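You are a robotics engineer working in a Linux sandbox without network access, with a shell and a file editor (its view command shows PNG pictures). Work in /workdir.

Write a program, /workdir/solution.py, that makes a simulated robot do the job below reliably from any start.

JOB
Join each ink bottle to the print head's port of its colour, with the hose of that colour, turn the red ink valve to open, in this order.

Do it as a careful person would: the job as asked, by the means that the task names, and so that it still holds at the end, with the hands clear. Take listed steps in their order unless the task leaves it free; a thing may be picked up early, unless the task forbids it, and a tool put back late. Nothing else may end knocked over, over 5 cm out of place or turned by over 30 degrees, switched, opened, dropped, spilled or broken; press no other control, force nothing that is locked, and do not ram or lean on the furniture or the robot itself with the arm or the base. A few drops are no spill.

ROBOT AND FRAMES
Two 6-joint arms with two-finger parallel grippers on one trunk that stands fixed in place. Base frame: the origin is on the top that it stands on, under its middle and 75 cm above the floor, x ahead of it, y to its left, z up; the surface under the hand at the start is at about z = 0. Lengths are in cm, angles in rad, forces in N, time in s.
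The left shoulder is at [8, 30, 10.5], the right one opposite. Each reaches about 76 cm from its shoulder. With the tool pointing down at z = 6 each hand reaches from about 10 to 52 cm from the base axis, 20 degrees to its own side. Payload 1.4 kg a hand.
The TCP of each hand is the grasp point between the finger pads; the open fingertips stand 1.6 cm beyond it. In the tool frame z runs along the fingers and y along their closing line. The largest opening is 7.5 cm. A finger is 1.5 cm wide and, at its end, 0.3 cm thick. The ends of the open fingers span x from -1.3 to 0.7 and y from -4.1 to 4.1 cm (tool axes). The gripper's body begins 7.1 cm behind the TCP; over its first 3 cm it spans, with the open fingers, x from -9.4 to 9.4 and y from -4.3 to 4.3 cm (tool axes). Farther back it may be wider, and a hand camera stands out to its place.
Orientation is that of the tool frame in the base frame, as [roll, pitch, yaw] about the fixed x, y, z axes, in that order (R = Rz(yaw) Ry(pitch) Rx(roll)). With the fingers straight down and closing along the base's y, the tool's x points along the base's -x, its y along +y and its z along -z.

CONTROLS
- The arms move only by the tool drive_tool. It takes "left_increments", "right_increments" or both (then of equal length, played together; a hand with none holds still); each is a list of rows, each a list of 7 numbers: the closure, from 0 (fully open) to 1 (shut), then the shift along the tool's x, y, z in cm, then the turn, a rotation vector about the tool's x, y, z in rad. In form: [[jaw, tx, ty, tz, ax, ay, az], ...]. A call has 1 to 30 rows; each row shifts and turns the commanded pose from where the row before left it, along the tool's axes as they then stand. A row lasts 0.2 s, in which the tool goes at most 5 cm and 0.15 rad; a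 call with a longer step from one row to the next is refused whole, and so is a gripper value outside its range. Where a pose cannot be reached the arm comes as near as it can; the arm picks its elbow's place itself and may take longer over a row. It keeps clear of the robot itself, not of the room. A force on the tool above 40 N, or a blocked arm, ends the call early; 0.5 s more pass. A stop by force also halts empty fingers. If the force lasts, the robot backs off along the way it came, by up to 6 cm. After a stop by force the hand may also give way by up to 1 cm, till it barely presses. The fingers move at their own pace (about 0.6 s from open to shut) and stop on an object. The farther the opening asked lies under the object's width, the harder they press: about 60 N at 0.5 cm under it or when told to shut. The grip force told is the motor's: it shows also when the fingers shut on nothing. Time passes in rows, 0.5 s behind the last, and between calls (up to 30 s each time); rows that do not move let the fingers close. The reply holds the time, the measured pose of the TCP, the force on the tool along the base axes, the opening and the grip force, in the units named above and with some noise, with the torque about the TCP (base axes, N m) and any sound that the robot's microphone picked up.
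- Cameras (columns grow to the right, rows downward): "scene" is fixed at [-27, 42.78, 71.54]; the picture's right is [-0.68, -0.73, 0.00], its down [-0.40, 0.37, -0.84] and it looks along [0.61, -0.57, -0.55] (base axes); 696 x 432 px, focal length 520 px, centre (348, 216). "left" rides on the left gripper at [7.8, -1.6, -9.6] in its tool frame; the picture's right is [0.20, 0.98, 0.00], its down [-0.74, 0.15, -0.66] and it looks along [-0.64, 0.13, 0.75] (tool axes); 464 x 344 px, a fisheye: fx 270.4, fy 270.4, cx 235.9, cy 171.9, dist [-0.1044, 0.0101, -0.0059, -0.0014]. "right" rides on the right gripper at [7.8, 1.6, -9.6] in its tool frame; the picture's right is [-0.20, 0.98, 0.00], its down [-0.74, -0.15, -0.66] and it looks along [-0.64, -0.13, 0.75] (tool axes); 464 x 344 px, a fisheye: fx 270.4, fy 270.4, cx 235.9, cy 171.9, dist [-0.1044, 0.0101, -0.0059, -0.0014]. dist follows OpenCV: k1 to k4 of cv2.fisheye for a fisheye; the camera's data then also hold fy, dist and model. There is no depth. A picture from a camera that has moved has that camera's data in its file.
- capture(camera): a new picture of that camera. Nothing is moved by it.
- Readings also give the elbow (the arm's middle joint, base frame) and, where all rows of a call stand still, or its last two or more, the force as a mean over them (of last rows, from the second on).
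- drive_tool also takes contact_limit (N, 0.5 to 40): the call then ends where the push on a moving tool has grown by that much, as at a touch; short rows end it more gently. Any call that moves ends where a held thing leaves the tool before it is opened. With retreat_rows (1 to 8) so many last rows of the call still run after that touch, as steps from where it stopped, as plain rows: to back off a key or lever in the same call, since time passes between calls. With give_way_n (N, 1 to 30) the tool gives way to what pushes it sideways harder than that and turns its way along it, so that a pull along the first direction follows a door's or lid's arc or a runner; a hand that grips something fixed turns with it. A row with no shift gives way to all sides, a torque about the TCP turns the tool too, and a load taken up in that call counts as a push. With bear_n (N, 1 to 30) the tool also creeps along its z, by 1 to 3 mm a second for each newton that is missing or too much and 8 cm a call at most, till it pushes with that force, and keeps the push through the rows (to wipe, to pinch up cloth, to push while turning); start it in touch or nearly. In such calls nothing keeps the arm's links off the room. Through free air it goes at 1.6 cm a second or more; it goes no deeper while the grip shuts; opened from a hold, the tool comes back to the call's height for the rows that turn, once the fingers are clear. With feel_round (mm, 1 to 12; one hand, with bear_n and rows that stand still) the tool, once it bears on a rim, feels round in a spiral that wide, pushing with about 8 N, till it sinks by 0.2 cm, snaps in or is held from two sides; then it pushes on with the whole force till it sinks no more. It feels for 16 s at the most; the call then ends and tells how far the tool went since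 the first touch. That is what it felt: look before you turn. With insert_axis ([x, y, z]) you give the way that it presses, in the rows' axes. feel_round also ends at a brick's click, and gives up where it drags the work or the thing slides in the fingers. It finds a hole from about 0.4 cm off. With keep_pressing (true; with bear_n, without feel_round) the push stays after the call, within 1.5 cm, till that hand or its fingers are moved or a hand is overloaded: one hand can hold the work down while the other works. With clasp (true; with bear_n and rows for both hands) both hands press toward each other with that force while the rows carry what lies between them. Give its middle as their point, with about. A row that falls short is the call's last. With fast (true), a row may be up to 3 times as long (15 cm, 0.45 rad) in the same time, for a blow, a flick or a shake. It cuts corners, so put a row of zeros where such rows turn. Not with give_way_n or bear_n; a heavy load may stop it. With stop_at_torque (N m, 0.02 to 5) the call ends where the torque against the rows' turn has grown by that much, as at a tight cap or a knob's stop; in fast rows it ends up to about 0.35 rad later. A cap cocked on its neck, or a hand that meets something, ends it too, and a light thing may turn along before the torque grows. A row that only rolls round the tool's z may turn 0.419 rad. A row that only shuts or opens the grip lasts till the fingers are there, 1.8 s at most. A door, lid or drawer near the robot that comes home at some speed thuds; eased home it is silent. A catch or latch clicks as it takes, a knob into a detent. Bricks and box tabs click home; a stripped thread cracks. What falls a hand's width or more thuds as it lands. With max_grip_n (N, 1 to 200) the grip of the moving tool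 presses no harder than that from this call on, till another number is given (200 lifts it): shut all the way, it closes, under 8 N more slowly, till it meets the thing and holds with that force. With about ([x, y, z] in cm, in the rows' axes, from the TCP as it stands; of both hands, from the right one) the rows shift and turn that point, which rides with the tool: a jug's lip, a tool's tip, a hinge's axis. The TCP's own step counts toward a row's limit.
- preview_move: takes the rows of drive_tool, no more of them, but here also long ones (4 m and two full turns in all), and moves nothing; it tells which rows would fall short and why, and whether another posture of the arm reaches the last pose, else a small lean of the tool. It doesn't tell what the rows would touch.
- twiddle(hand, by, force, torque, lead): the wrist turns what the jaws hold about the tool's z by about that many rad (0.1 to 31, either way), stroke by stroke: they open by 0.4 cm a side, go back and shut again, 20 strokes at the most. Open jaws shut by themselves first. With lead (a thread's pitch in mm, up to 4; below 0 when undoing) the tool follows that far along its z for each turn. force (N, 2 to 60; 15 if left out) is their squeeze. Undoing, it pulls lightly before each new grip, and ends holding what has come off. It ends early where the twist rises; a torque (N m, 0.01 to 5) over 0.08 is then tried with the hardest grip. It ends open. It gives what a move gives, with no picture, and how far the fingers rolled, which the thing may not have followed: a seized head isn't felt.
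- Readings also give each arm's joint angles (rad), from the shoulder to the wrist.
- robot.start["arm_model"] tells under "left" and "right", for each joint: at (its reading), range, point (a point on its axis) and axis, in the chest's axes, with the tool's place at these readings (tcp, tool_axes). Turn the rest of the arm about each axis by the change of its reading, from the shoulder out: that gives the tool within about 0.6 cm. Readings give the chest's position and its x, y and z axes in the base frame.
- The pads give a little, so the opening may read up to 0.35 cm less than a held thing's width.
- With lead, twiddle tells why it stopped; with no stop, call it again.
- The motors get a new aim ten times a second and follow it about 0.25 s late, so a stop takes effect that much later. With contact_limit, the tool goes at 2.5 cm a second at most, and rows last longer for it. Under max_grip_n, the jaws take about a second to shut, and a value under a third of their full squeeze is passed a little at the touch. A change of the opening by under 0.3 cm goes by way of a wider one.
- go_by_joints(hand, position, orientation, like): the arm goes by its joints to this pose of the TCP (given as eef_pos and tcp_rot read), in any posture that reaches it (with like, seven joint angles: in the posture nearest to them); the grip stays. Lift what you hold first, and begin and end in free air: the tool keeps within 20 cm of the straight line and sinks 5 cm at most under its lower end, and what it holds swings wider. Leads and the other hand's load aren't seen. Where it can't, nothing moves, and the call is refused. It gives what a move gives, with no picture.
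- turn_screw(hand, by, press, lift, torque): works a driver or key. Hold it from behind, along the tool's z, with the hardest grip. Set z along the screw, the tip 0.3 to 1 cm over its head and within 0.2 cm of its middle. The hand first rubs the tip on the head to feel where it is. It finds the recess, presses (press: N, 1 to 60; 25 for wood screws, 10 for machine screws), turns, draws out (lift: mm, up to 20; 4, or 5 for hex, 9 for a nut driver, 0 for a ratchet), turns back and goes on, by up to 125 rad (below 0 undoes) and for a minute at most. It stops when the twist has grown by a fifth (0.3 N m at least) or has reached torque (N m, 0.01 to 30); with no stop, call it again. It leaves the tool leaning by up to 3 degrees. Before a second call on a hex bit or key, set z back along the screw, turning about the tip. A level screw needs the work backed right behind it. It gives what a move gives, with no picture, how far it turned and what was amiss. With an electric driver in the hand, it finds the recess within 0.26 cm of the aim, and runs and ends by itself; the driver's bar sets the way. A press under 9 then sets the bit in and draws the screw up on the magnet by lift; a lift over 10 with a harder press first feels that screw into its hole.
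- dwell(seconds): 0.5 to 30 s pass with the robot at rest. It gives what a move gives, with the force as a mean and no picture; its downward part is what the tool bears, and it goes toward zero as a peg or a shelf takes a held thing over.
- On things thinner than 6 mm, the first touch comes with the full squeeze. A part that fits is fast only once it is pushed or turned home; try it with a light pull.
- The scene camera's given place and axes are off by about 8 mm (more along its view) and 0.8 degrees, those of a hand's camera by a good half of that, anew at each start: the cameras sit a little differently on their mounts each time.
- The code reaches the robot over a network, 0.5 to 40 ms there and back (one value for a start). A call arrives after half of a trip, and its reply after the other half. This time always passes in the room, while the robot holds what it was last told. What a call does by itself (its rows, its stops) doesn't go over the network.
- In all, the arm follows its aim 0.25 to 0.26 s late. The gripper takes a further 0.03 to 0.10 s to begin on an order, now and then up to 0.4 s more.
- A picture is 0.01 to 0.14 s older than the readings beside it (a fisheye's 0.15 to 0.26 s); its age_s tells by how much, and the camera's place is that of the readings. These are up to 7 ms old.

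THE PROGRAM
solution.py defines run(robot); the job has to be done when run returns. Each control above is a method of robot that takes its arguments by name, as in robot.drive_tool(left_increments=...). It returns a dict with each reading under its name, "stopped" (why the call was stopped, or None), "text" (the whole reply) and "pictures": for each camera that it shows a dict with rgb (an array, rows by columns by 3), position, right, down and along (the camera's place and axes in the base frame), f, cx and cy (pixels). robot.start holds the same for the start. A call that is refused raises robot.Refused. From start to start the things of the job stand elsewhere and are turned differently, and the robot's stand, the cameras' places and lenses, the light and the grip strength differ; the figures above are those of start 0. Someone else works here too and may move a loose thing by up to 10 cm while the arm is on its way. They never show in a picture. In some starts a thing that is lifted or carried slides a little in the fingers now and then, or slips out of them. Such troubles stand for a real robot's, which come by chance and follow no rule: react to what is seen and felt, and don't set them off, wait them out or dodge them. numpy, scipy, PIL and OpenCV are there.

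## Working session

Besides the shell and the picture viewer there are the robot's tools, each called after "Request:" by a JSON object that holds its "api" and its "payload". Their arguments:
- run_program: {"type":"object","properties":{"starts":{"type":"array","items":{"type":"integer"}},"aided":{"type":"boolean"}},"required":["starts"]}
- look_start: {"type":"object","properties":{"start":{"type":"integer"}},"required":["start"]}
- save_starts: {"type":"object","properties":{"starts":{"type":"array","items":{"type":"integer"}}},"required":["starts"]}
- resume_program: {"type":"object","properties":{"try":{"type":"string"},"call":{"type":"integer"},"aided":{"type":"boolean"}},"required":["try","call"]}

Start 0 reads:
time_s: 0.0
left_eef_pos: [39.62, 29.53, 12.15]
left_tcp_rot: [-3.134, -0.009, 3.141]
left_ft_force: [0.4, 0.0, 0.1]
left_torque: [0.02, -0.01, 0.01]
left_grip_width: 7.49
left_finger_force: 0.2
left_joint angles: [0.009, 0.433, 0.0, 1.311, 1.407, 1.564, 0.009]
left_elbow: [19.1, 29.89, 34.5]
right_eef_pos: [19.31, -52.7, 12.42]
right_tcp_rot: [-3.136, -0.007, 3.141]
right_ft_force: [-0.4, 0.5, 0.6]
right_torque: [0.01, -0.02, -0.01]
right_grip_width: 7.49
right_finger_force: 0.1
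right_joint angles: [-0.902, 0.059, 0.0, 1.77, 1.314, 1.58, -0.902]
right_elbow: [8.18, -32.79, 36.9]
chest position: [0.01, 0.0, 10.51]
chest axes: [[1.0, 0.0, 0.0], [0.0, 1.0, 0.0], [0.0, 0.0, 1.0]]
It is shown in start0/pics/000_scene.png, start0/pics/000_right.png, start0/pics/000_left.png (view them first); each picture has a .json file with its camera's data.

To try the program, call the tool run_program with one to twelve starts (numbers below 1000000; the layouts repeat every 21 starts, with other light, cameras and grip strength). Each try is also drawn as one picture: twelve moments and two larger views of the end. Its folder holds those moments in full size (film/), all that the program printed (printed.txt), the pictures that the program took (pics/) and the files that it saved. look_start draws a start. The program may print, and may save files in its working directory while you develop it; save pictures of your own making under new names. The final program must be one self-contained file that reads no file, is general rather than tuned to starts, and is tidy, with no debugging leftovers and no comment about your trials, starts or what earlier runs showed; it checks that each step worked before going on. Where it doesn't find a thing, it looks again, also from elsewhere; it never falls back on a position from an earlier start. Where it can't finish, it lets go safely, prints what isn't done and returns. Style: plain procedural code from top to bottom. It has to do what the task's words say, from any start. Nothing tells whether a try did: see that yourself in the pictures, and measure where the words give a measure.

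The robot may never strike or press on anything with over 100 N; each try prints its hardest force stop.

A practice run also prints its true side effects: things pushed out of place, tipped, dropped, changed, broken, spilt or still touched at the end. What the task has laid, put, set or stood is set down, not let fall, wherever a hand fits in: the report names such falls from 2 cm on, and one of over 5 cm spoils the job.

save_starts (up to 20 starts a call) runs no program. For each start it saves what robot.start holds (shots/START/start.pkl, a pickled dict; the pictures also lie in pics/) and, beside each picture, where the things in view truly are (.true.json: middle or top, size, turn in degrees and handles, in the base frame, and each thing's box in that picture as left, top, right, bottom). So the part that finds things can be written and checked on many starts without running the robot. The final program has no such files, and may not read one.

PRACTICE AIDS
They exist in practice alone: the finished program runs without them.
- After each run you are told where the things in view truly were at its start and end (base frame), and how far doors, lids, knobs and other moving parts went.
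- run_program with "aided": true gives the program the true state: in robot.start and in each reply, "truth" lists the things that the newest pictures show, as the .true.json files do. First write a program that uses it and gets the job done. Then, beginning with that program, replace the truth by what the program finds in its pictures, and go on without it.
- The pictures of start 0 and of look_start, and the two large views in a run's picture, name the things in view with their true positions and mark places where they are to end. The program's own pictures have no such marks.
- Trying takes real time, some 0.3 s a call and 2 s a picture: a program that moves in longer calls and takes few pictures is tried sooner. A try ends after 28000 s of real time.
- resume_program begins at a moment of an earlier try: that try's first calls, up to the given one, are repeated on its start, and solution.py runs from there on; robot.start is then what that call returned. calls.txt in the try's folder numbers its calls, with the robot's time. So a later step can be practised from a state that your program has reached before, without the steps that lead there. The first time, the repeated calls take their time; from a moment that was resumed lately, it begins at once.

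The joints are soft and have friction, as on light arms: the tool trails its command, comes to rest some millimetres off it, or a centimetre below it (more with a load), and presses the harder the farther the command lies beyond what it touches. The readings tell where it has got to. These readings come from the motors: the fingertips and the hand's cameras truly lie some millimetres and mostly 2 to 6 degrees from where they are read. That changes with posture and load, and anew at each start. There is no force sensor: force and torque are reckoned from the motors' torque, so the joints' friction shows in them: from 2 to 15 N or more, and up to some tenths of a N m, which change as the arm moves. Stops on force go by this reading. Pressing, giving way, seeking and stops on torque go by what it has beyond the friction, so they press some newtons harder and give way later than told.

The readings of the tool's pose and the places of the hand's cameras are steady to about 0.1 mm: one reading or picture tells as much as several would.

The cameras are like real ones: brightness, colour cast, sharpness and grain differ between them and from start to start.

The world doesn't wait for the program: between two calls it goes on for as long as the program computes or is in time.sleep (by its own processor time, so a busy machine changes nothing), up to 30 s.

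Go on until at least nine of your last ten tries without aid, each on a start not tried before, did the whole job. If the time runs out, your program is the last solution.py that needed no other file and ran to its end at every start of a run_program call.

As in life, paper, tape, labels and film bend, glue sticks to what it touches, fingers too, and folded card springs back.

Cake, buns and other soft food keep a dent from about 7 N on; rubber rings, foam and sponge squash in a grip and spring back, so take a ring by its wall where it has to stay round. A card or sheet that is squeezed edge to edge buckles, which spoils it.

```bash
cd /workdir; ls -laR . | head -50; cat start0/pics/*.json; nproc; free -g; python3 -c "import cv2,scipy,numpy,sys;print(cv2.__version__,scipy.__version__,numpy.__version__,sys.version)"; pip list 2>/dev/null
```

```text
.:
total 16
drwxr-xr-x  4 agent agent 4096 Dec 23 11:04 .
drwxr-xr-x 22 root  root  4096 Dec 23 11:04 ..
drwxr-xr-x  2 agent agent 4096 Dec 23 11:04 pics
drwxr-xr-x  3 agent agent 4096 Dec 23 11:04 start0

./pics:
total 8
drwxr-xr-x 2 agent agent 4096 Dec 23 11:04 .
drwxr-xr-x 4 agent agent 4096 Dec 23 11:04 ..

./start0:
total 12
drwxr-xr-x 3 agent agent 4096 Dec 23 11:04 .
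drwxr-xr-x 4 agent agent 4096 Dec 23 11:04 ..
drwxr-xr-x 2 agent agent 4096 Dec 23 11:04 pics

./start0/pics:
total 924
drwxr-xr-x 2 agent agent   4096 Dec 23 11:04 .
drwxr-xr-x 3 agent agent   4096 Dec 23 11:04 ..
-rw-r--r-- 1 agent agent    272 Jan  1  1970 000_left.json
-rw-r--r-- 1 agent agent 200956 Jan  1  1970 000_left.png
-rw-r--r-- 1 agent agent    274 Jan  1  1970 000_right.json
-rw-r--r-- 1 agent agent 225118 Jan  1  1970 000_right.png
-rw-r--r-- 1 agent agent    195 Jan  1  1970 000_scene.json
-rw-r--r-- 1 agent agent 492016 Jan  1  1970 000_scene.png
{"position": [31.85, 28.05, 21.89], "right": [-0.2026, 0.9793, -0.0066], "down": [0.7442, 0.1583, 0.6489], "along": [0.6365, 0.1265, -0.7609], "f": 270.4, "cx": 235.9, "cy": 171.9, "fy": 270.4, "dist": [-0.1044, 0.0101, -0.0059, -0.0014], "model": "fisheye", "age_s": 0.2}{"position": [11.52, -50.98, 22.1], "right": [0.2035, 0.979, -0.0078], "down": [0.7429, -0.1492, 0.6525], "along": [0.6377, -0.1386, -0.7577], "f": 270.4, "cx": 235.9, "cy": 171.9, "fy": 270.4, "dist": [-0.1044, 0.0101, -0.0059, -0.0014], "model": "fisheye", "age_s": 0.201}{"position": [-27.0, 42.78, 71.54], "right": [-0.6811, -0.7321, 0.0], "down": [-0.3997, 0.3719, -0.8378], "along": [0.6134, -0.5707, -0.546], "f": 520.1, "cx": 348.0, "cy": 216.0, "age_s": 0.069}2
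               total        used        free      shared  buff/cache   available
Mem:               3           0           3           0           0           3
Swap:              0           0           0
4.12.0 1.16.1 2.3.5 3.13.15 (main, Aug  5 2026, 12:25:43) [GCC 15.3.0]
```

View /workdir/start0/pics/000_scene.png

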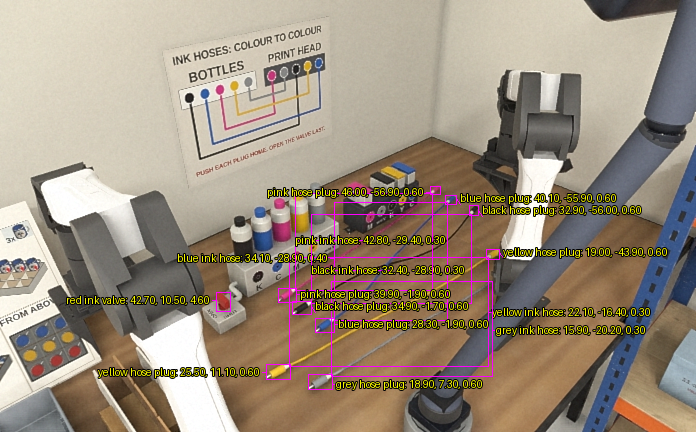

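View /workdir/start0/pics/000_right.png

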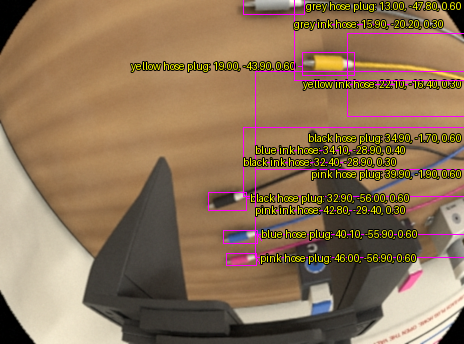

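View /workdir/start0/pics/000_left.png

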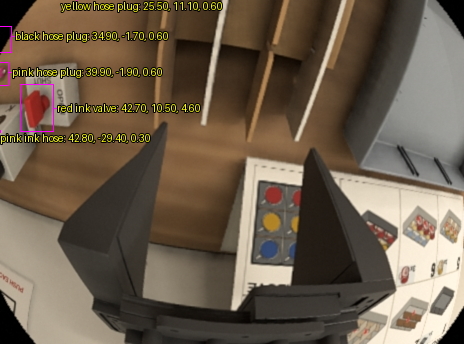

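Request:
{"api": "save_starts", "payload": {"starts": [0,1,2,3,4,5,6,7,8,9,10,11]}}

```text
shots/0: start.pkl, pics/000_scene.true.json, pics/000_right.true.json, pics/000_left.true.json
shots/1: start.pkl, pics/000_scene.true.json, pics/000_right.true.json, pics/000_left.true.json
shots/2: start.pkl, pics/000_scene.true.json, pics/000_right.true.json, pics/000_left.true.json
shots/3: start.pkl, pics/000_scene.true.json, pics/000_right.true.json, pics/000_left.true.json
shots/4: start.pkl, pics/000_scene.true.json, pics/000_right.true.json, pics/000_left.true.json
shots/5: start.pkl, pics/000_scene.true.json, pics/000_right.true.json, pics/000_left.true.json
shots/6: start.pkl, pics/000_scene.true.json, pics/000_right.true.json, pics/000_left.true.json
shots/7: start.pkl, pics/000_scene.true.json, pics/000_right.true.json, pics/000_left.true.json
shots/8: start.pkl, pics/000_scene.true.json, pics/000_right.true.json, pics/000_left.true.json
shots/9: start.pkl, pics/000_scene.true.json, pics/000_right.true.json, pics/000_left.true.json
shots/10: start.pkl, pics/000_scene.true.json, pics/000_right.true.json, pics/000_left.true.json
shots/11: start.pkl, pics/000_scene.true.json, pics/000_right.true.json, pics/000_left.true.json
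```

```bash
cd /workdir; ls -R shots/0; cat shots/0/pics/000_scene.true.json; echo; python3 -c "
import pickle
d=pickle.load(open('shots/0/start.pkl','rb'))
for k,v in d.items():
    if k=='pictures':
        for c,p in v.items(): print(c,{a:(b if a!='rgb' else b.shape) for a,b in p.items()})
    else: print(k,v)
"
```

```text
shots/0:
pics
start.pkl

shots/0/pics:
000_left.json
000_left.png
000_left.true.json
000_right.json
000_right.png
000_right.true.json
000_scene.json
000_scene.png
000_scene.true.json
{"time_s": 0.0, "things": [{"name": "yellow ink hose", "centre": [22.1, -16.4, 0.3], "corners": [[19.2, -41.8, 0.6], [19.2, -41.8, 0.6], [25.2, 9.0, 0.6], [25.2, 9.0, 0.6]], "top_z": 0.6, "box": [289, 257, 488, 366]}, {"name": "yellow hose plug", "centre": [25.5, 11.1, 0.6], "size": [1.3, 1.3, 4.6], "yaw": 173.0, "tilt": 90, "foot_top_z": [-0.1, 1.4], "box": [266, 364, 290, 379]}, {"name": "yellow hose plug", "centre": [19.0, -43.9, 0.6], "size": [1.3, 1.3, 4.6], "yaw": -6.0, "tilt": 90, "foot_top_z": [-0.1, 1.4], "box": [486, 249, 499, 259]}, {"name": "grey ink hose", "centre": [15.9, -20.2, 0.3], "corners": [[13.3, -45.7, 0.6], [13.3, -45.7, 0.6], [18.7, 5.2, 0.6], [18.7, 5.2, 0.6]], "top_z": 0.6, "box": [331, 281, 492, 376]}, {"name": "grey hose plug", "centre": [18.9, 7.3, 0.6], "size": [1.3, 1.3, 4.6], "yaw": 173.0, "tilt": 90, "foot_top_z": [-0.1, 1.4], "box": [308, 374, 332, 389]}, {"name": "grey hose plug", "centre": [13.0, -47.8, 0.6], "size": [1.3, 1.3, 4.6], "yaw": -5.0, "tilt": 90, "foot_top_z": [-0.1, 1.4]}, {"name": "blue ink hose", "centre": [34.1, -28.9, 0.4], "corners": [[28.4, -4.0, 0.6], [39.8, -53.8, 0.6], [39.8, -53.8, 0.6], [28.4, -4.0, 0.6]], "top_z": 0.7, "box": [334, 202, 447, 320]}, {"name": "blue hose plug", "centre": [28.3, -1.9, 0.6], "size":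 [1.3, 1.3, 4.6], "yaw": 4.0, "tilt": 90, "foot_top_z": [-0.1, 1.4], "box": [315, 318, 334, 332]}, {"name": "blue hose plug", "centre": [40.1, -55.9, 0.6], "size": [1.3, 1.3, 4.6], "yaw": -173.0, "tilt": 90, "foot_top_z": [-0.1, 1.4], "box": [445, 195, 456, 204]}, {"name": "black ink hose", "centre": [32.4, -28.9, 0.3], "corners": [[32.4, -53.9, 0.6], [32.4, -53.9, 0.6], [34.9, -3.8, 0.6], [34.9, -3.8, 0.6]], "top_z": 0.6, "box": [311, 214, 471, 303]}, {"name": "black hose plug", "centre": [34.9, -1.7, 0.6], "size": [1.3, 1.3, 4.6], "yaw": 2.0, "tilt": 90, "foot_top_z": [-0.1, 1.4], "box": [292, 301, 311, 314]}, {"name": "black hose plug", "centre": [32.9, -56.0, 0.6], "size": [1.3, 1.3, 4.6], "yaw": -167.0, "tilt": 90, "foot_top_z": [-0.1, 1.4], "box": [469, 205, 478, 215]}, {"name": "pink ink hose", "centre": [42.8, -29.4, 0.3], "corners": [[40.1, -3.9, 0.6], [45.7, -54.8, 0.6], [45.7, -54.8, 0.6], [40.1, -3.9, 0.6]], "top_z": 0.6, "box": [295, 193, 432, 290]}, {"name": "pink hose plug", "centre": [39.9, -1.9, 0.6], "size": [1.3, 1.3, 4.6], "yaw": -174.0, "tilt": 90, "foot_top_z": [-0.1, 1.4], "box": [278, 288, 296, 302]}, {"name": "pink hose plug", "centre": [46.0, -56.9, 0.6], "size": [1.3, 1.3, 4.6], "yaw": 9.0, "tilt": 90, "foot_top_z": [-0.1, 1.4], "box": [430, 186, 440, 194]}, {"name": "red ink valve", "centre": [42.7, 10.5, 4.6], "handles": [[42.6, 10.5, 5.0]], "moves": "turns", "axis": [0.0, 0.0, -1.0], "pivot": [43.0, 10.5, 3.5], "now": 0.0, "shut_open": [0.0, 90.0], "box": [216, 292, 230, 311]}]}
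stopped None
text time_s: 0.0
left_eef_pos: [39.62, 29.53, 12.15]
left_tcp_rot: [-3.134, -0.009, 3.141]
left_ft_force: [0.4, 0.0, 0.1]
left_torque: [0.02, -0.01, 0.01]
left_grip_width: 7.49
left_finger_force: 0.2
left_joint angles: [0.009, 0.433, 0.0, 1.311, 1.407, 1.564, 0.009]
left_elbow: [19.1, 29.89, 34.5]
right_eef_pos: [19.31, -52.7, 12.42]
right_tcp_rot: [-3.136, -0.007, 3.141]
right_ft_force: [-0.4, 0.5, 0.6]
right_torque: [0.01, -0.02, -0.01]
right_grip_width: 7.49
right_finger_force: 0.1
right_joint angles: [-0.902, 0.059, 0.0, 1.77, 1.314, 1.58, -0.902]
right_elbow: [8.18, -32.79, 36.9]
chest position: [0.01, 0.0, 10.51]
chest axes: [[1.0, 0.0, 0.0], [0.0, 1.0, 0.0], [0.0, 0.0, 1.0]]
time_s 0.0
left_eef_pos [39.62, 29.53, 12.15]
left_tcp_rot [-3.134, -0.009, 3.141]
left_ft_force [0.4, 0.0, 0.1]
left_torque [0.02, -0.01, 0.01]
left_grip_width 7.49
left_finger_force 0.2
left_joint angles [0.009, 0.433, 0.0, 1.311, 1.407, 1.564, 0.009]
left_elbow [19.1, 29.89, 34.5]
right_eef_pos [19.31, -52.7, 12.42]
right_tcp_rot [-3.136, -0.007, 3.141]
right_ft_force [-0.4, 0.5, 0.6]
right_torque [0.01, -0.02, -0.01]
right_grip_width 7.49
right_finger_force 0.1
right_joint angles [-0.902, 0.059, 0.0, 1.77, 1.314, 1.58, -0.902]
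right_elbow [8.18, -32.79, 36.9]
chest position [0.01, 0.0, 10.51]
chest axes [[1.0, 0.0, 0.0], [0.0, 1.0, 0.0], [0.0, 0.0, 1.0]]
scene {'position': array([-27.  ,  42.78,  71.54]), 'right': array([-0.6811, -0.7321,  0.    ]), 'down': array([-0.3997,  0.3719, -0.8378]), 'along': array([ 0.6134, -0.5707, -0.546 ]), 'f': 520.1, 'cx': 348.0, 'cy': 216.0, 'age_s': 0.069, 'rgb': (432, 696, 3)}
right {'position': array([ 11.52, -50.98,  22.1 ]), 'right': array([ 0.2035,  0.979 , -0.0078]), 'down': array([ 0.7429, -0.1492,  0.6525]), 'along': array([ 0.6377, -0.1386, -0.7577]), 'f': 270.4, 'cx': 235.9, 'cy': 171.9, 'fy': 270.4, 'dist': array([-0.1044,  0.0101, -0.0059, -0.0014]), 'model': 'fisheye', 'age_s': 0.201, 'rgb': (344, 464, 3)}
left {'position': array([31.85, 28.05, 21.89]), 'right': array([-0.2026,  0.9793, -0.0066]), 'down': array([0.7442, 0.1583, 0.6489]), 'along': array([ 0.6365,  0.1265, -0.7609]), 'f': 270.4, 'cx': 235.9, 'cy': 171.9, 'fy': 270.4, 'dist': array([-0.1044,  0.0101, -0.0059, -0.0014]), 'model': 'fisheye', 'age_s': 0.2, 'rgb': (344, 464, 3)}
arm_model {'left': {'at': [0.00908, 0.43302, 0.0, 1.31109, 1.40621, 1.56329, 0.00855], 'range': [[-2.58309, 3.01942], [-1.53589, 2.05949], [0.0, 0.0], [0.03491, 3.05433], [-1.53589, 1.53589], [0.03491, 3.10669], [-2.05949, 2.05949]], 'point': [[6.0, 30.0, -4.09], [8.0, 29.98, 0.0], [8.0, 29.98, 0.0], [19.08, 29.88, 23.97], [44.24, 29.65, 25.65], [48.13, 29.62, 18.22], [44.15, 29.63, 14.72]], 'axis': [[0.0, 0.0, -1.0], [0.009, 1.0, 0.0], [0.0, 0.0, 0.0], [0.009, 1.0, 0.0], [0.009, 1.0, 0.0], [0.9999, -0.009, -0.0087], [0.0088, 0.0074, 0.9999]], 'slides': [False, False, False, False, False, False, False], 'tcp': [39.63, 29.54, 1.66], 'tool_axes': [[-1.0, 0.0004, 0.0088], [0.0004, 1.0, -0.0074], [-0.0088, -0.0074, -0.9999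]]}, 'right': {'at': [-0.90268, 0.05864, 0.0, 1.76924, 1.31353, 1.57987, -0.90234], 'range': [[-2.58309, 3.01942], [-1.53589, 2.05949], [0.0, 0.0], [0.03491, 3.05433], [-1.53589, 1.53589], [0.03491, 3.10669], [-2.05949, 2.05949]], 'point': [[6.0, -30.0, -4.09], [7.24, -31.57, 0.0], [7.24, -31.57, 0.0], [8.2, -32.78, 26.36], [23.82, -52.58, 25.93], [26.27, -55.69, 18.53], [23.8, -52.61, 15.0]], 'axis': [[0.0, 0.0, 1.0], [0.785, 0.6195, 0.0], [0.0, 0.0, 0.0], [0.785, 0.6195, 0.0], [0.785, 0.6195, 0.0], [-0.6195, 0.785, -0.0002], [-0.007, -0.0058, -1.0]], 'slides': [False, False, False, False, False, False, False], 'tcp': [19.31, -52.68, 1.93], 'tool_axes': [[-1.0, 0.0004, 0.007], [0.0003, 1.0, -0.0058], [-0.007, -0.0058, -1.0]]}}
```

Request:
{"api": "save_starts", "payload": {"starts": [12,13,14,15,16,17,18,19,20]}}

```text
shots/12: start.pkl, pics/000_scene.true.json, pics/000_right.true.json, pics/000_left.true.json
shots/13: start.pkl, pics/000_scene.true.json, pics/000_right.true.json, pics/000_left.true.json
shots/14: start.pkl, pics/000_scene.true.json, pics/000_right.true.json, pics/000_left.true.json
shots/15: start.pkl, pics/000_scene.true.json, pics/000_right.true.json, pics/000_left.true.json
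shots/16: start.pkl, pics/000_scene.true.json, pics/000_right.true.json, pics/000_left.true.json
shots/17: start.pkl, pics/000_scene.true.json, pics/000_right.true.json, pics/000_left.true.json
shots/18: start.pkl, pics/000_scene.true.json, pics/000_right.true.json, pics/000_left.true.json
shots/19: start.pkl, pics/000_scene.true.json, pics/000_right.true.json, pics/000_left.true.json
shots/20: start.pkl, pics/000_scene.true.json, pics/000_right.true.json, pics/000_left.true.json
```

```bash
cd /workdir; mkdir -p v; cat > mont.py <<'E'
import pickle,cv2,numpy as np,sys
def ld(s): return pickle.load(open(f'shots/{s}/start.pkl','rb'))
if __name__=='__main__':
    im=ld(0)['pictures']['scene']['rgb']
    cv2.imwrite('v/a.png',cv2.resize(im[130:410,190:530,::-1],None,fx=4,fy=4,interpolation=cv2.INTER_CUBIC))
    for k in range(4):
        ims=[ld(min(s,20))['pictures']['scene']['rgb'][:,:,::-1] for s in range(6*k,6*k+6)]
        cv2.imwrite(f'v/m{k}.png',np.vstack([np.hstack(ims[i:i+2]) for i in (0,2,4)]))
E
python3 mont.py
```

```text
(no output)
```

View /workdir/v/a.png

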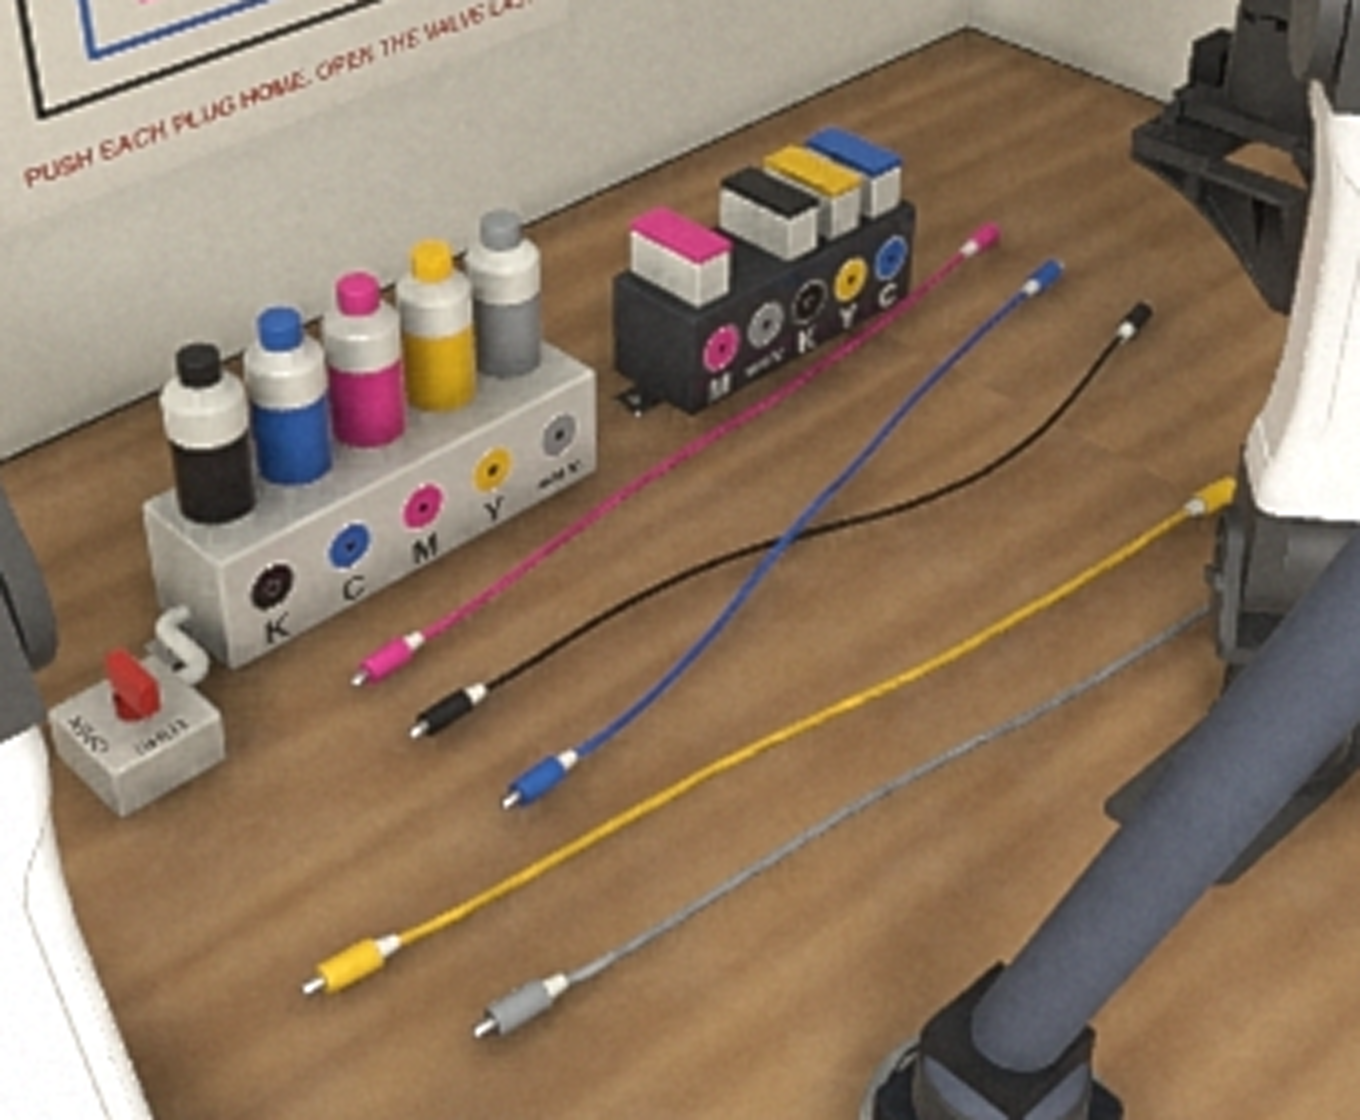

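View /workdir/v/m0.png

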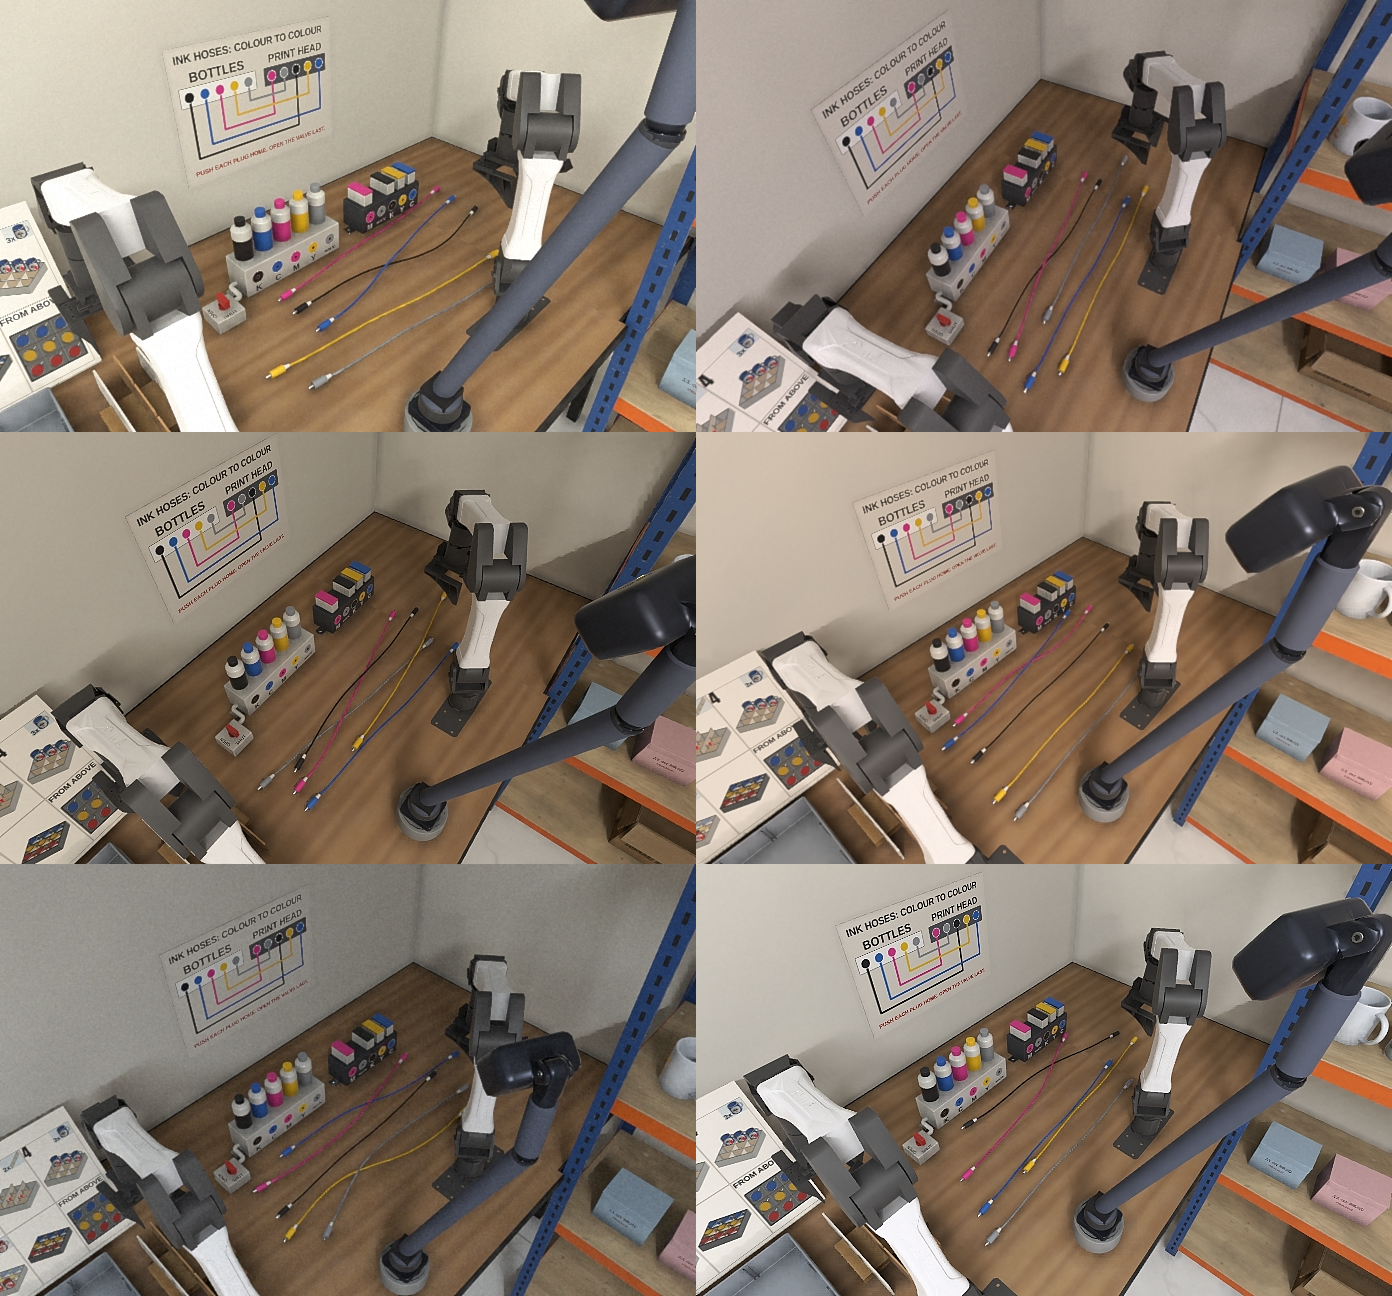

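View /workdir/v/m1.png

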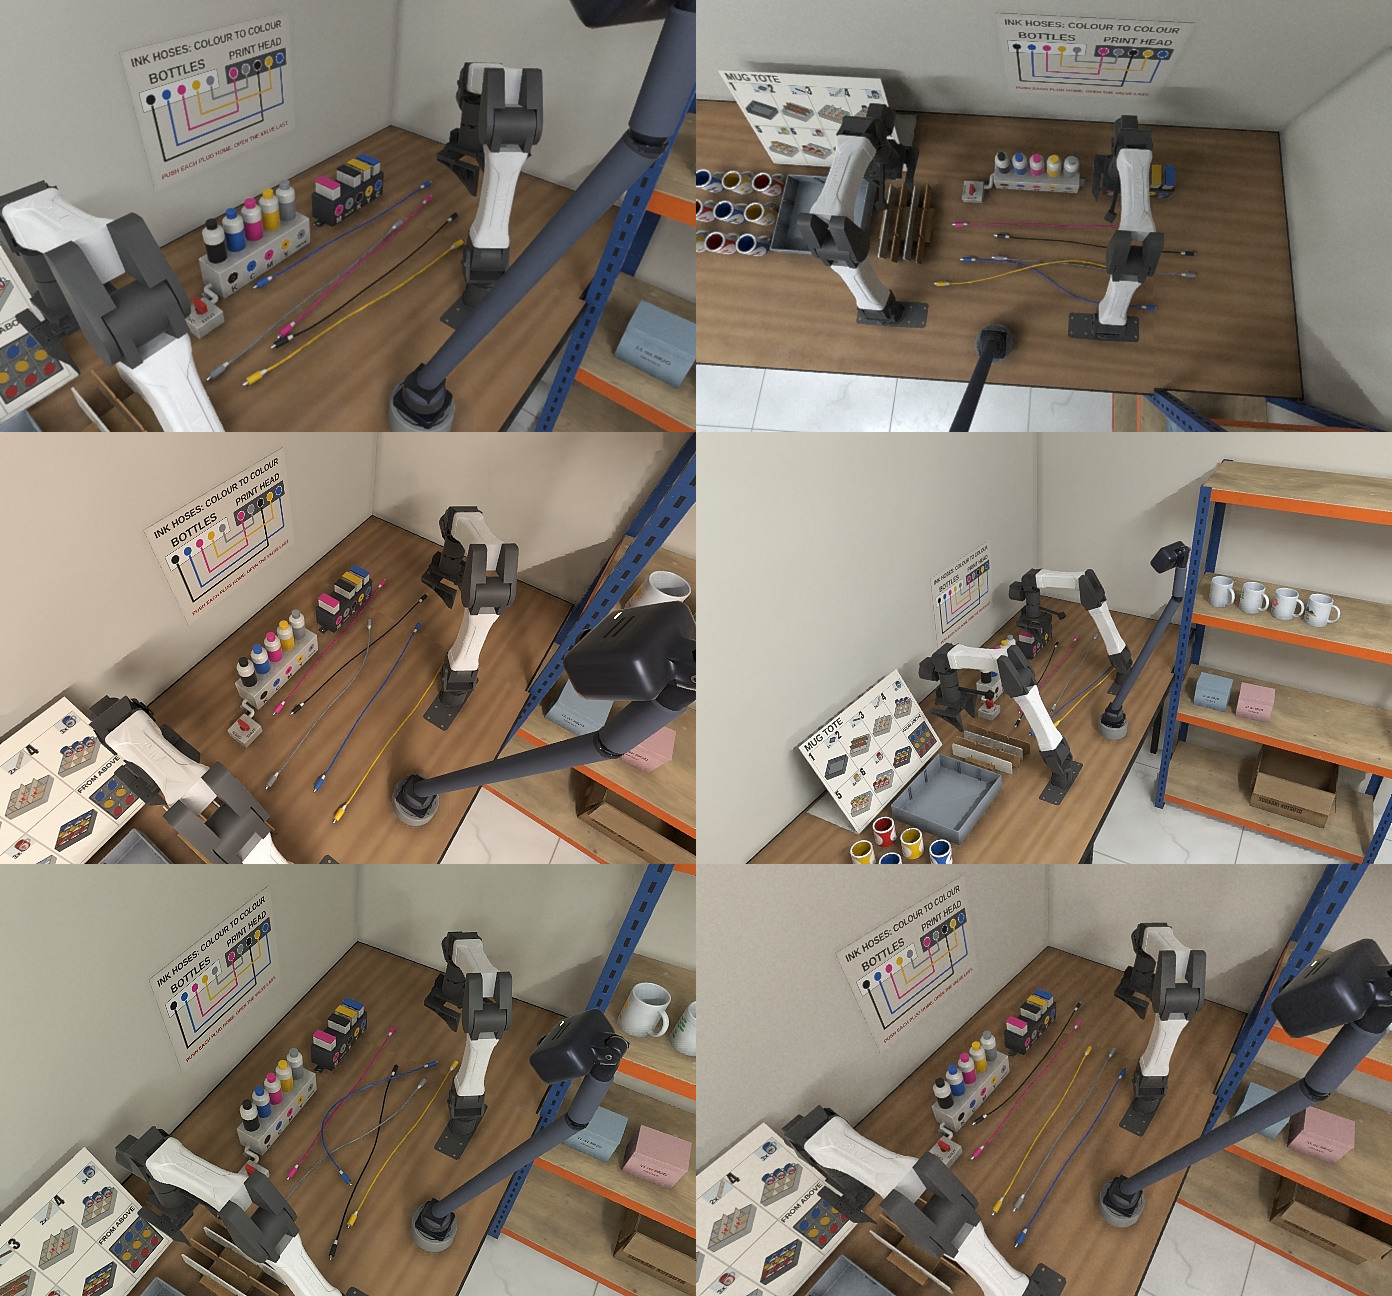

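```bash
cd /workdir; python3 -c "
import json,pickle
for s in range(21):
    th={}
    for c in ('scene','left','right'):
        for t in json.load(open(f'shots/{s}/pics/000_{c}.true.json'))['things']:
            th[(t['name'],tuple(t['centre']))]=t
    d=pickle.load(open(f'shots/{s}/start.pkl','rb'))
    print(s,d['left_eef_pos'],d['right_eef_pos'],d['pictures']['scene']['position'],d['pictures']['scene']['f'],d['pictures']['left']['f'],d['pictures']['right']['f'],d['chest position'])
    print('   ',' '.join(f\"{k[0][:3]}({k[1][0]:.0f},{k[1][1]:.0f},{t['yaw']:.0f})\" for k,t in sorted(th.items()) if 'plug' in k[0]))
    print('   ',[(t['name'],t.get('pivot'),t.get('handles'),t.get('now')) for k,t in th.items() if 'hose' not in k[0]])
"
```

```text
0 [39.62, 29.53, 12.15] [19.31, -52.7, 12.42] [-27.    42.78  71.54] 520.1 270.4 270.4 [0.01, 0.0, 10.51]
    bla(33,-56,-167) bla(35,-2,2) blu(28,-2,4) blu(40,-56,-173) gre(13,-48,-5) gre(19,7,173) pin(40,-2,-174) pin(46,-57,9) yel(19,-44,-6) yel(26,11,173)
    [('red ink valve', [43.0, 10.5, 3.5], [[42.6, 10.5, 5.0]], 0.0)]
1 [39.67, 29.57, 12.14] [19.38, -52.66, 12.39] [ 2.98 39.48 93.77] 446.4 270.4 270.4 [-0.01, 0.0, 10.5]
    bla(30,-46,-180) bla(31,10,1) blu(21,12,180) blu(21,-43,1) gre(24,-3,-178) gre(27,-58,4) pin(27,8,11) pin(35,-46,-172) yel(16,6,-179) yel(18,-49,2)
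    [('red ink valve', [43.0, 10.5, 3.5], [[42.6, 10.5, 5.0]], 0.0)]
2 [39.81, 29.55, 10.69] [19.3, -52.68, 12.44] [-7.03 34.53 93.01] 444.7 270.4 270.4 [-0.0, 0.01, 10.51]
    bla(27,6,-7) bla(31,-49,-177) blu(16,-44,-3) blu(19,11,175) gre(22,-41,-6) gre(30,14,174) pin(24,10,-179) pin(36,-44,13) yel(20,-5,-177) yel(28,-60,9)
    [('red ink valve', [43.0, 10.5, 3.5], [[42.6, 10.5, 5.0]], 0.0)]
3 [39.67, 29.58, 12.01] [19.24, -52.61, 12.41] [-17.42  37.44  82.6 ] 411.2 270.4 270.4 [0.02, -0.0, 10.5]
    bla(27,10,-177) bla(31,-45,4) blu(34,13,179) blu(43,-42,14) gre(11,13,-177) gre(14,-42,4) pin(38,7,-176) pin(40,-48,13) yel(16,14,-177) yel(20,-42,4)
    [('red ink valve', [43.0, 10.5, 3.5], [[42.6, 10.5, 5.0]], 0.0)]
4 [39.75, 29.57, 12.08] [19.37, -52.7, 12.39] [-32.08  47.8  115.18] 593.5 270.4 270.4 [0.01, -0.01, 10.52]
    bla(28,8,161) bla(31,-47,9) blu(32,-58,-6) blu(40,-3,178) gre(17,5,-157) gre(22,-49,-8) pin(36,8,-8) pin(41,-47,-168) yel(17,-43,-1) yel(23,11,-167)
    [('red ink valve', [43.0, 10.5, 3.5], [[42.6, 10.5, 5.0]], 0.0)]
5 [39.68, 29.54, 12.96] [19.32, -52.66, 12.36] [-15.8   38.91  83.29] 422.3 270.4 270.4 [0.0, -0.01, 10.51]
    bla(32,-56,165) bla(40,-2,-7) blu(21,12,-175) blu(26,-43,6) gre(15,15,-178) gre(17,-40,3) pin(30,8,4) pin(43,-45,-157) yel(20,-2,-175) yel(26,-57,6)
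    [('red ink valve', [43.0, 10.5, 3.5], [[42.6, 10.5, 5.0]], 0.0)]
6 [39.58, 29.56, 12.14] [19.26, -52.66, 12.45] [-21.7   43.62  74.  ] 504.3 270.4 270.4 [-0.01, -0.01, 10.49]
    bla(25,-51,1) bla(28,4,167) blu(39,-59,-3) blu(42,-4,176) gre(31,16,-178) gre(34,-39,4) pin(29,2,-175) pin(34,-53,6) yel(19,-42,-7) yel(26,12,171)
    [('red ink valve', [43.0, 10.5, 3.5], [[42.6, 10.5, 5.0]], 0.0)]
7 [39.73, 29.53, 12.15] [39.8, -29.56, 12.45] [  9.7  -14.19 113.41] 381.0 270.4 270.4 [-0.01, -0.01, 10.49]
    bla(28,-54,-1) bla(30,1,178) blu(12,-43,0) blu(23,10,-178) gre(22,-54,-1) gre(24,1,179) pin(33,14,-177) pin(36,-41,4) yel(15,17,5) yel(21,-37,175)
    [('red ink valve', [43.0, 10.5, 3.5], [[42.6, 10.5, 5.0]], 0.0)]
8 [39.31, 29.55, 12.3] [19.32, -52.69, 12.38] [-3.39 31.78 95.92] 408.3 270.4 270.4 [0.0, -0.0, 10.5]
    bla(31,-57,174) bla(37,-2,-6) blu(20,10,-174) blu(26,-45,7) gre(29,16,-177) gre(38,-38,21) pin(41,1,-176) pin(45,-55,5) yel(12,12,-179) yel(13,-43,2)
    [('red ink valve', [43.0, 10.5, 3.5], [[42.6, 10.5, 5.0]], 0.0)]
9 [39.84, 29.49, 11.55] [39.92, -29.57, 12.44] [-46.51 156.87 132.75] 593.5 270.4 270.4 [-0.01, 0.01, 10.48]
    bla(31,11,-172) bla(41,-43,10) blu(24,13,168) gre(28,-57,5) pin(34,4,-169) pin(35,-52,3)
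    [('red ink valve', [43.0, 10.5, 3.5], [[42.6, 10.5, 5.0]], 0.0), ('long divider', None, None, None), ('short divider', None, None, None), ('short divider', None, None, None), ('long divider', None, None, None)]
10 [39.72, 29.61, 12.66] [19.35, -52.8, 12.71] [-12.34  57.04 118.72] 558.8 270.4 270.4 [-0.01, -0.0, 10.5]
    bla(17,16,15) bla(30,-38,-172) blu(22,-45,-36) blu(24,-1,-110) gre(21,-38,175) gre(33,16,-3) pin(36,4,-179) pin(38,-51,3) yel(16,-48,-1) yel(17,7,-176)
    [('red ink valve', [43.0, 10.5, 3.5], [[42.6, 10.5, 5.0]], 0.0)]
11 [39.68, 29.58, 12.76] [19.05, -52.27, 12.38] [-3.41 41.19 90.43] 404.6 270.4 270.4 [-0.01, -0.02, 10.51]
    bla(41,-57,5) bla(42,-2,162) blu(16,18,180) blu(16,-37,1) gre(20,12,-179) gre(22,-44,3) pin(36,6,175) pin(37,-49,1) yel(24,15,-176) yel(29,-40,6)
    [('red ink valve', [43.0, 10.5, 3.5], [[42.6, 10.5, 5.0]], 0.0)]
12 [39.63, 29.54, 12.14] [39.69, -29.59, 12.42] [-23.99  42.06  71.33] 472.5 270.4 270.4 [-0.01, 0.01, 10.48]
    bla(32,-42,23) bla(38,11,-177) blu(26,-55,-1) blu(28,0,177) gre(23,-41,-3) gre(26,15,176) pin(33,13,179) pin(37,-42,4) yel(21,14,170)
    [('red ink valve', [43.0, 10.5, 3.5], [[42.6, 10.5, 5.0]], 0.0), ('long divider', None, None, None)]
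13 [39.66, 29.56, 12.13] [17.53, -54.15, 12.18] [-4.99 36.03 92.4 ] 451.0 270.4 270.4 [0.01, -0.01, 10.51]
    bla(28,13,2) bla(30,-42,-179) blu(30,-58,174) blu(39,-4,-9) gre(21,-56,-9) gre(37,-4,148) pin(35,-51,-6) pin(36,5,175) yel(16,-43,-6) yel(23,12,173)
    [('red ink valve', [43.0, 10.5, 3.5], [[42.6, 10.5, 5.0]], 0.0)]
14 [39.62, 29.56, 11.75] [19.31, -52.53, 12.34] [-18.89  63.53 110.58] 546.9 270.4 270.4 [-0.01, 0.01, 10.5]
    bla(24,14,172) bla(30,-41,10) blu(19,-52,-8) blu(28,3,-171) gre(14,-48,9) gre(18,7,178) pin(32,-54,-8) pin(40,0,171) yel(12,17,-176) yel(17,-38,1)
    [('red ink valve', [43.0, 10.5, 3.5], [[42.6, 10.5, 5.0]], 0.0)]
15 [39.65, 29.58, 11.48] [19.23, -52.6, 12.63] [ 1.1  34.67 96.72] 443.3 270.4 270.4 [-0.01, -0.02, 10.49]
    bla(40,1,-179) bla(41,-54,2) blu(23,13,179) blu(29,-41,-6) gre(22,-41,177) gre(30,13,-5) pin(34,-45,-1) pin(36,11,177) yel(18,3,180) yel(18,-52,1)
    [('red ink valve', [43.0, 10.5, 3.5], [[42.6, 10.5, 5.0]], 0.0)]
16 [39.44, 29.58, 12.24] [19.4, -52.83, 12.45] [ 3.6  32.75 99.17] 392.2 270.4 270.4 [0.01, -0.02, 10.5]
    bla(38,-2,-179) bla(39,-58,2) blu(27,-40,172) blu(34,14,1) gre(16,8,-179) gre(18,-47,2) pin(29,-47,0) pin(30,8,172) yel(8,16,-174) yel(14,-39,7)
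    [('red ink valve', [43.0, 10.5, 3.5], [[42.6, 10.5, 5.0]], 0.0)]
17 [39.61, 29.55, 12.13] [19.39, -52.71, 12.41] [16.77 48.93 89.84] 428.3 270.4 270.4 [0.0, 0.02, 10.51]
    bla(32,-2,-177) bla(35,-57,4) blu(13,-41,-5) blu(25,12,170) gre(9,8,-179) gre(25,-44,16) pin(39,1,-173) pin(46,-54,15) yel(14,-50,-25) yel(16,-2,-129)
    [('red ink valve', [43.0, 10.5, 3.5], [[42.6, 10.5, 5.0]], 0.0)]
18 [39.65, 29.51, 12.07] [19.32, -52.76, 12.37] [15.84 39.74 98.98] 455.4 270.4 270.4 [0.01, 0.01, 10.5]
    bla(19,-1,-143) bla(33,-53,0) blu(27,-50,1) blu(42,2,171) gre(23,-41,-11) gre(34,14,170) pin(33,-3,-150) pin(44,-56,10) yel(9,10,-176) yel(13,-46,5)
    [('red ink valve', [43.0, 10.5, 3.5], [[42.6, 10.5, 5.0]], 0.0)]
19 [39.6, 29.58, 12.12] [19.34, -52.86, 12.42] [-14.42  45.18  78.28] 457.6 270.4 270.4 [-0.01, 0.0, 10.49]
    bla(14,9,-168) bla(25,-45,9) blu(27,16,-179) blu(30,-39,8) gre(15,-40,-4) gre(22,15,179) pin(36,-52,-6) pin(42,3,173) yel(25,-5,173) yel(33,-59,14)
    [('red ink valve', [43.0, 10.5, 3.5], [[42.6, 10.5, 5.0]], 0.0)]
20 [39.7, 29.5, 10.74] [19.24, -52.65, 12.39] [-18.86  47.76  71.97] 508.2 270.4 270.4 [0.01, -0.02, 10.49]
    bla(41,1,-180) bla(42,-55,1) blu(21,-43,-6) blu(28,12,173) gre(29,-41,-5) gre(36,13,-178) pin(28,4,-166) pin(36,-50,-3) yel(10,-50,-7) yel(17,5,172)
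    [('red ink valve', [43.0, 10.5, 3.5], [[42.6, 10.5, 5.0]], 0.0)]
```

```bash
cd /workdir; cat > tri.py <<'E'
from mont import *
def ray(p,u,v):
    d=p['along']+p['right']*(u-p['cx'])/p['f']+p['down']*(v-p['cy'])/p['f']; return d/np.linalg.norm(d)
def onz(p,u,v,z):
    d=ray(p,u,v); return p['position']+d*(z-p['position'][2])/d[2]
def onx(p,u,v,x):
    d=ray(p,u,v); return p['position']+d*(x-p['position'][0])/d[0]
p=ld(0)['pictures']['scene']
f=lambda u,v:(190+u/4,130+v/4)
np.set_printoptions(precision=2,suppress=True)
print('plugs',onz(p,*f(387,660),.6),onz(p,*f(350,966),.6),onz(p,*f(985,238),.6))
for n,uv in dict(rl=(230,668),rr=(596,470),hl=(692,412),hr=(910,305),hb=(618,368),v1=(123,815),v2=(224,756)).items(): print(n,onz(p,*f(*uv),0))
x=onz(p,*f(230,668),0)[0]
for uv in [(271,585),(349,546),(422,507),(492,470),(559,435),(218,560),(596,368)]: print(onx(p,*f(*uv),x))
print('cap',onx(p,*f(198,352),x+3.5))
x=onz(p,*f(692,412),0)[0]
for uv in [(721,348),(765,324),(809,301),(850,279),(891,257),(692,315),(914,205)]: print(onx(p,*f(*uv),x))
ims=[cv2.resize(ld(9)['pictures']['scene']['rgb'][120:320,200:400,::-1],None,fx=3.5,fy=3.5,interpolation=cv2.INTER_CUBIC),cv2.resize(ld(8)['pictures']['scene']['rgb'][60:260,380:580,::-1],None,fx=3.5,fy=3.5,interpolation=cv2.INTER_CUBIC)]
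cv2.imwrite('v/a.png',np.hstack(ims))
E
python3 tri.py
```

```text
plugs [39.69 -2.32  0.6 ] [25.21 10.69  0.6 ] [ 46.04 -57.84   0.6 ]
rl [45.2   3.51  0.  ]
rr [ 45.05 -21.42   0.  ]
hl [ 45.45 -29.54   0.  ]
hr [ 44.48 -48.35   0.  ]
hb [ 51.97 -29.51   0.  ]
v1 [40.05 12.89  0.  ]
v2 [40.11  7.26  0.  ]
[45.2   0.57  3.79]
[45.2  -4.29  3.65]
[45.2  -9.1   3.68]
[ 45.2  -13.95   3.69]
[ 45.2  -18.82   3.67]
[45.2   3.34  6.93]
[ 45.2  -21.65   6.89]
cap [48.7   0.95 16.39]
[ 45.45 -31.88   3.54]
[ 45.45 -35.66   3.6 ]
[ 45.45 -39.56   3.59]
[ 45.45 -43.33   3.62]
[ 45.45 -47.22   3.65]
[ 45.45 -29.39   6.95]
[ 45.45 -49.11   6.73]
```

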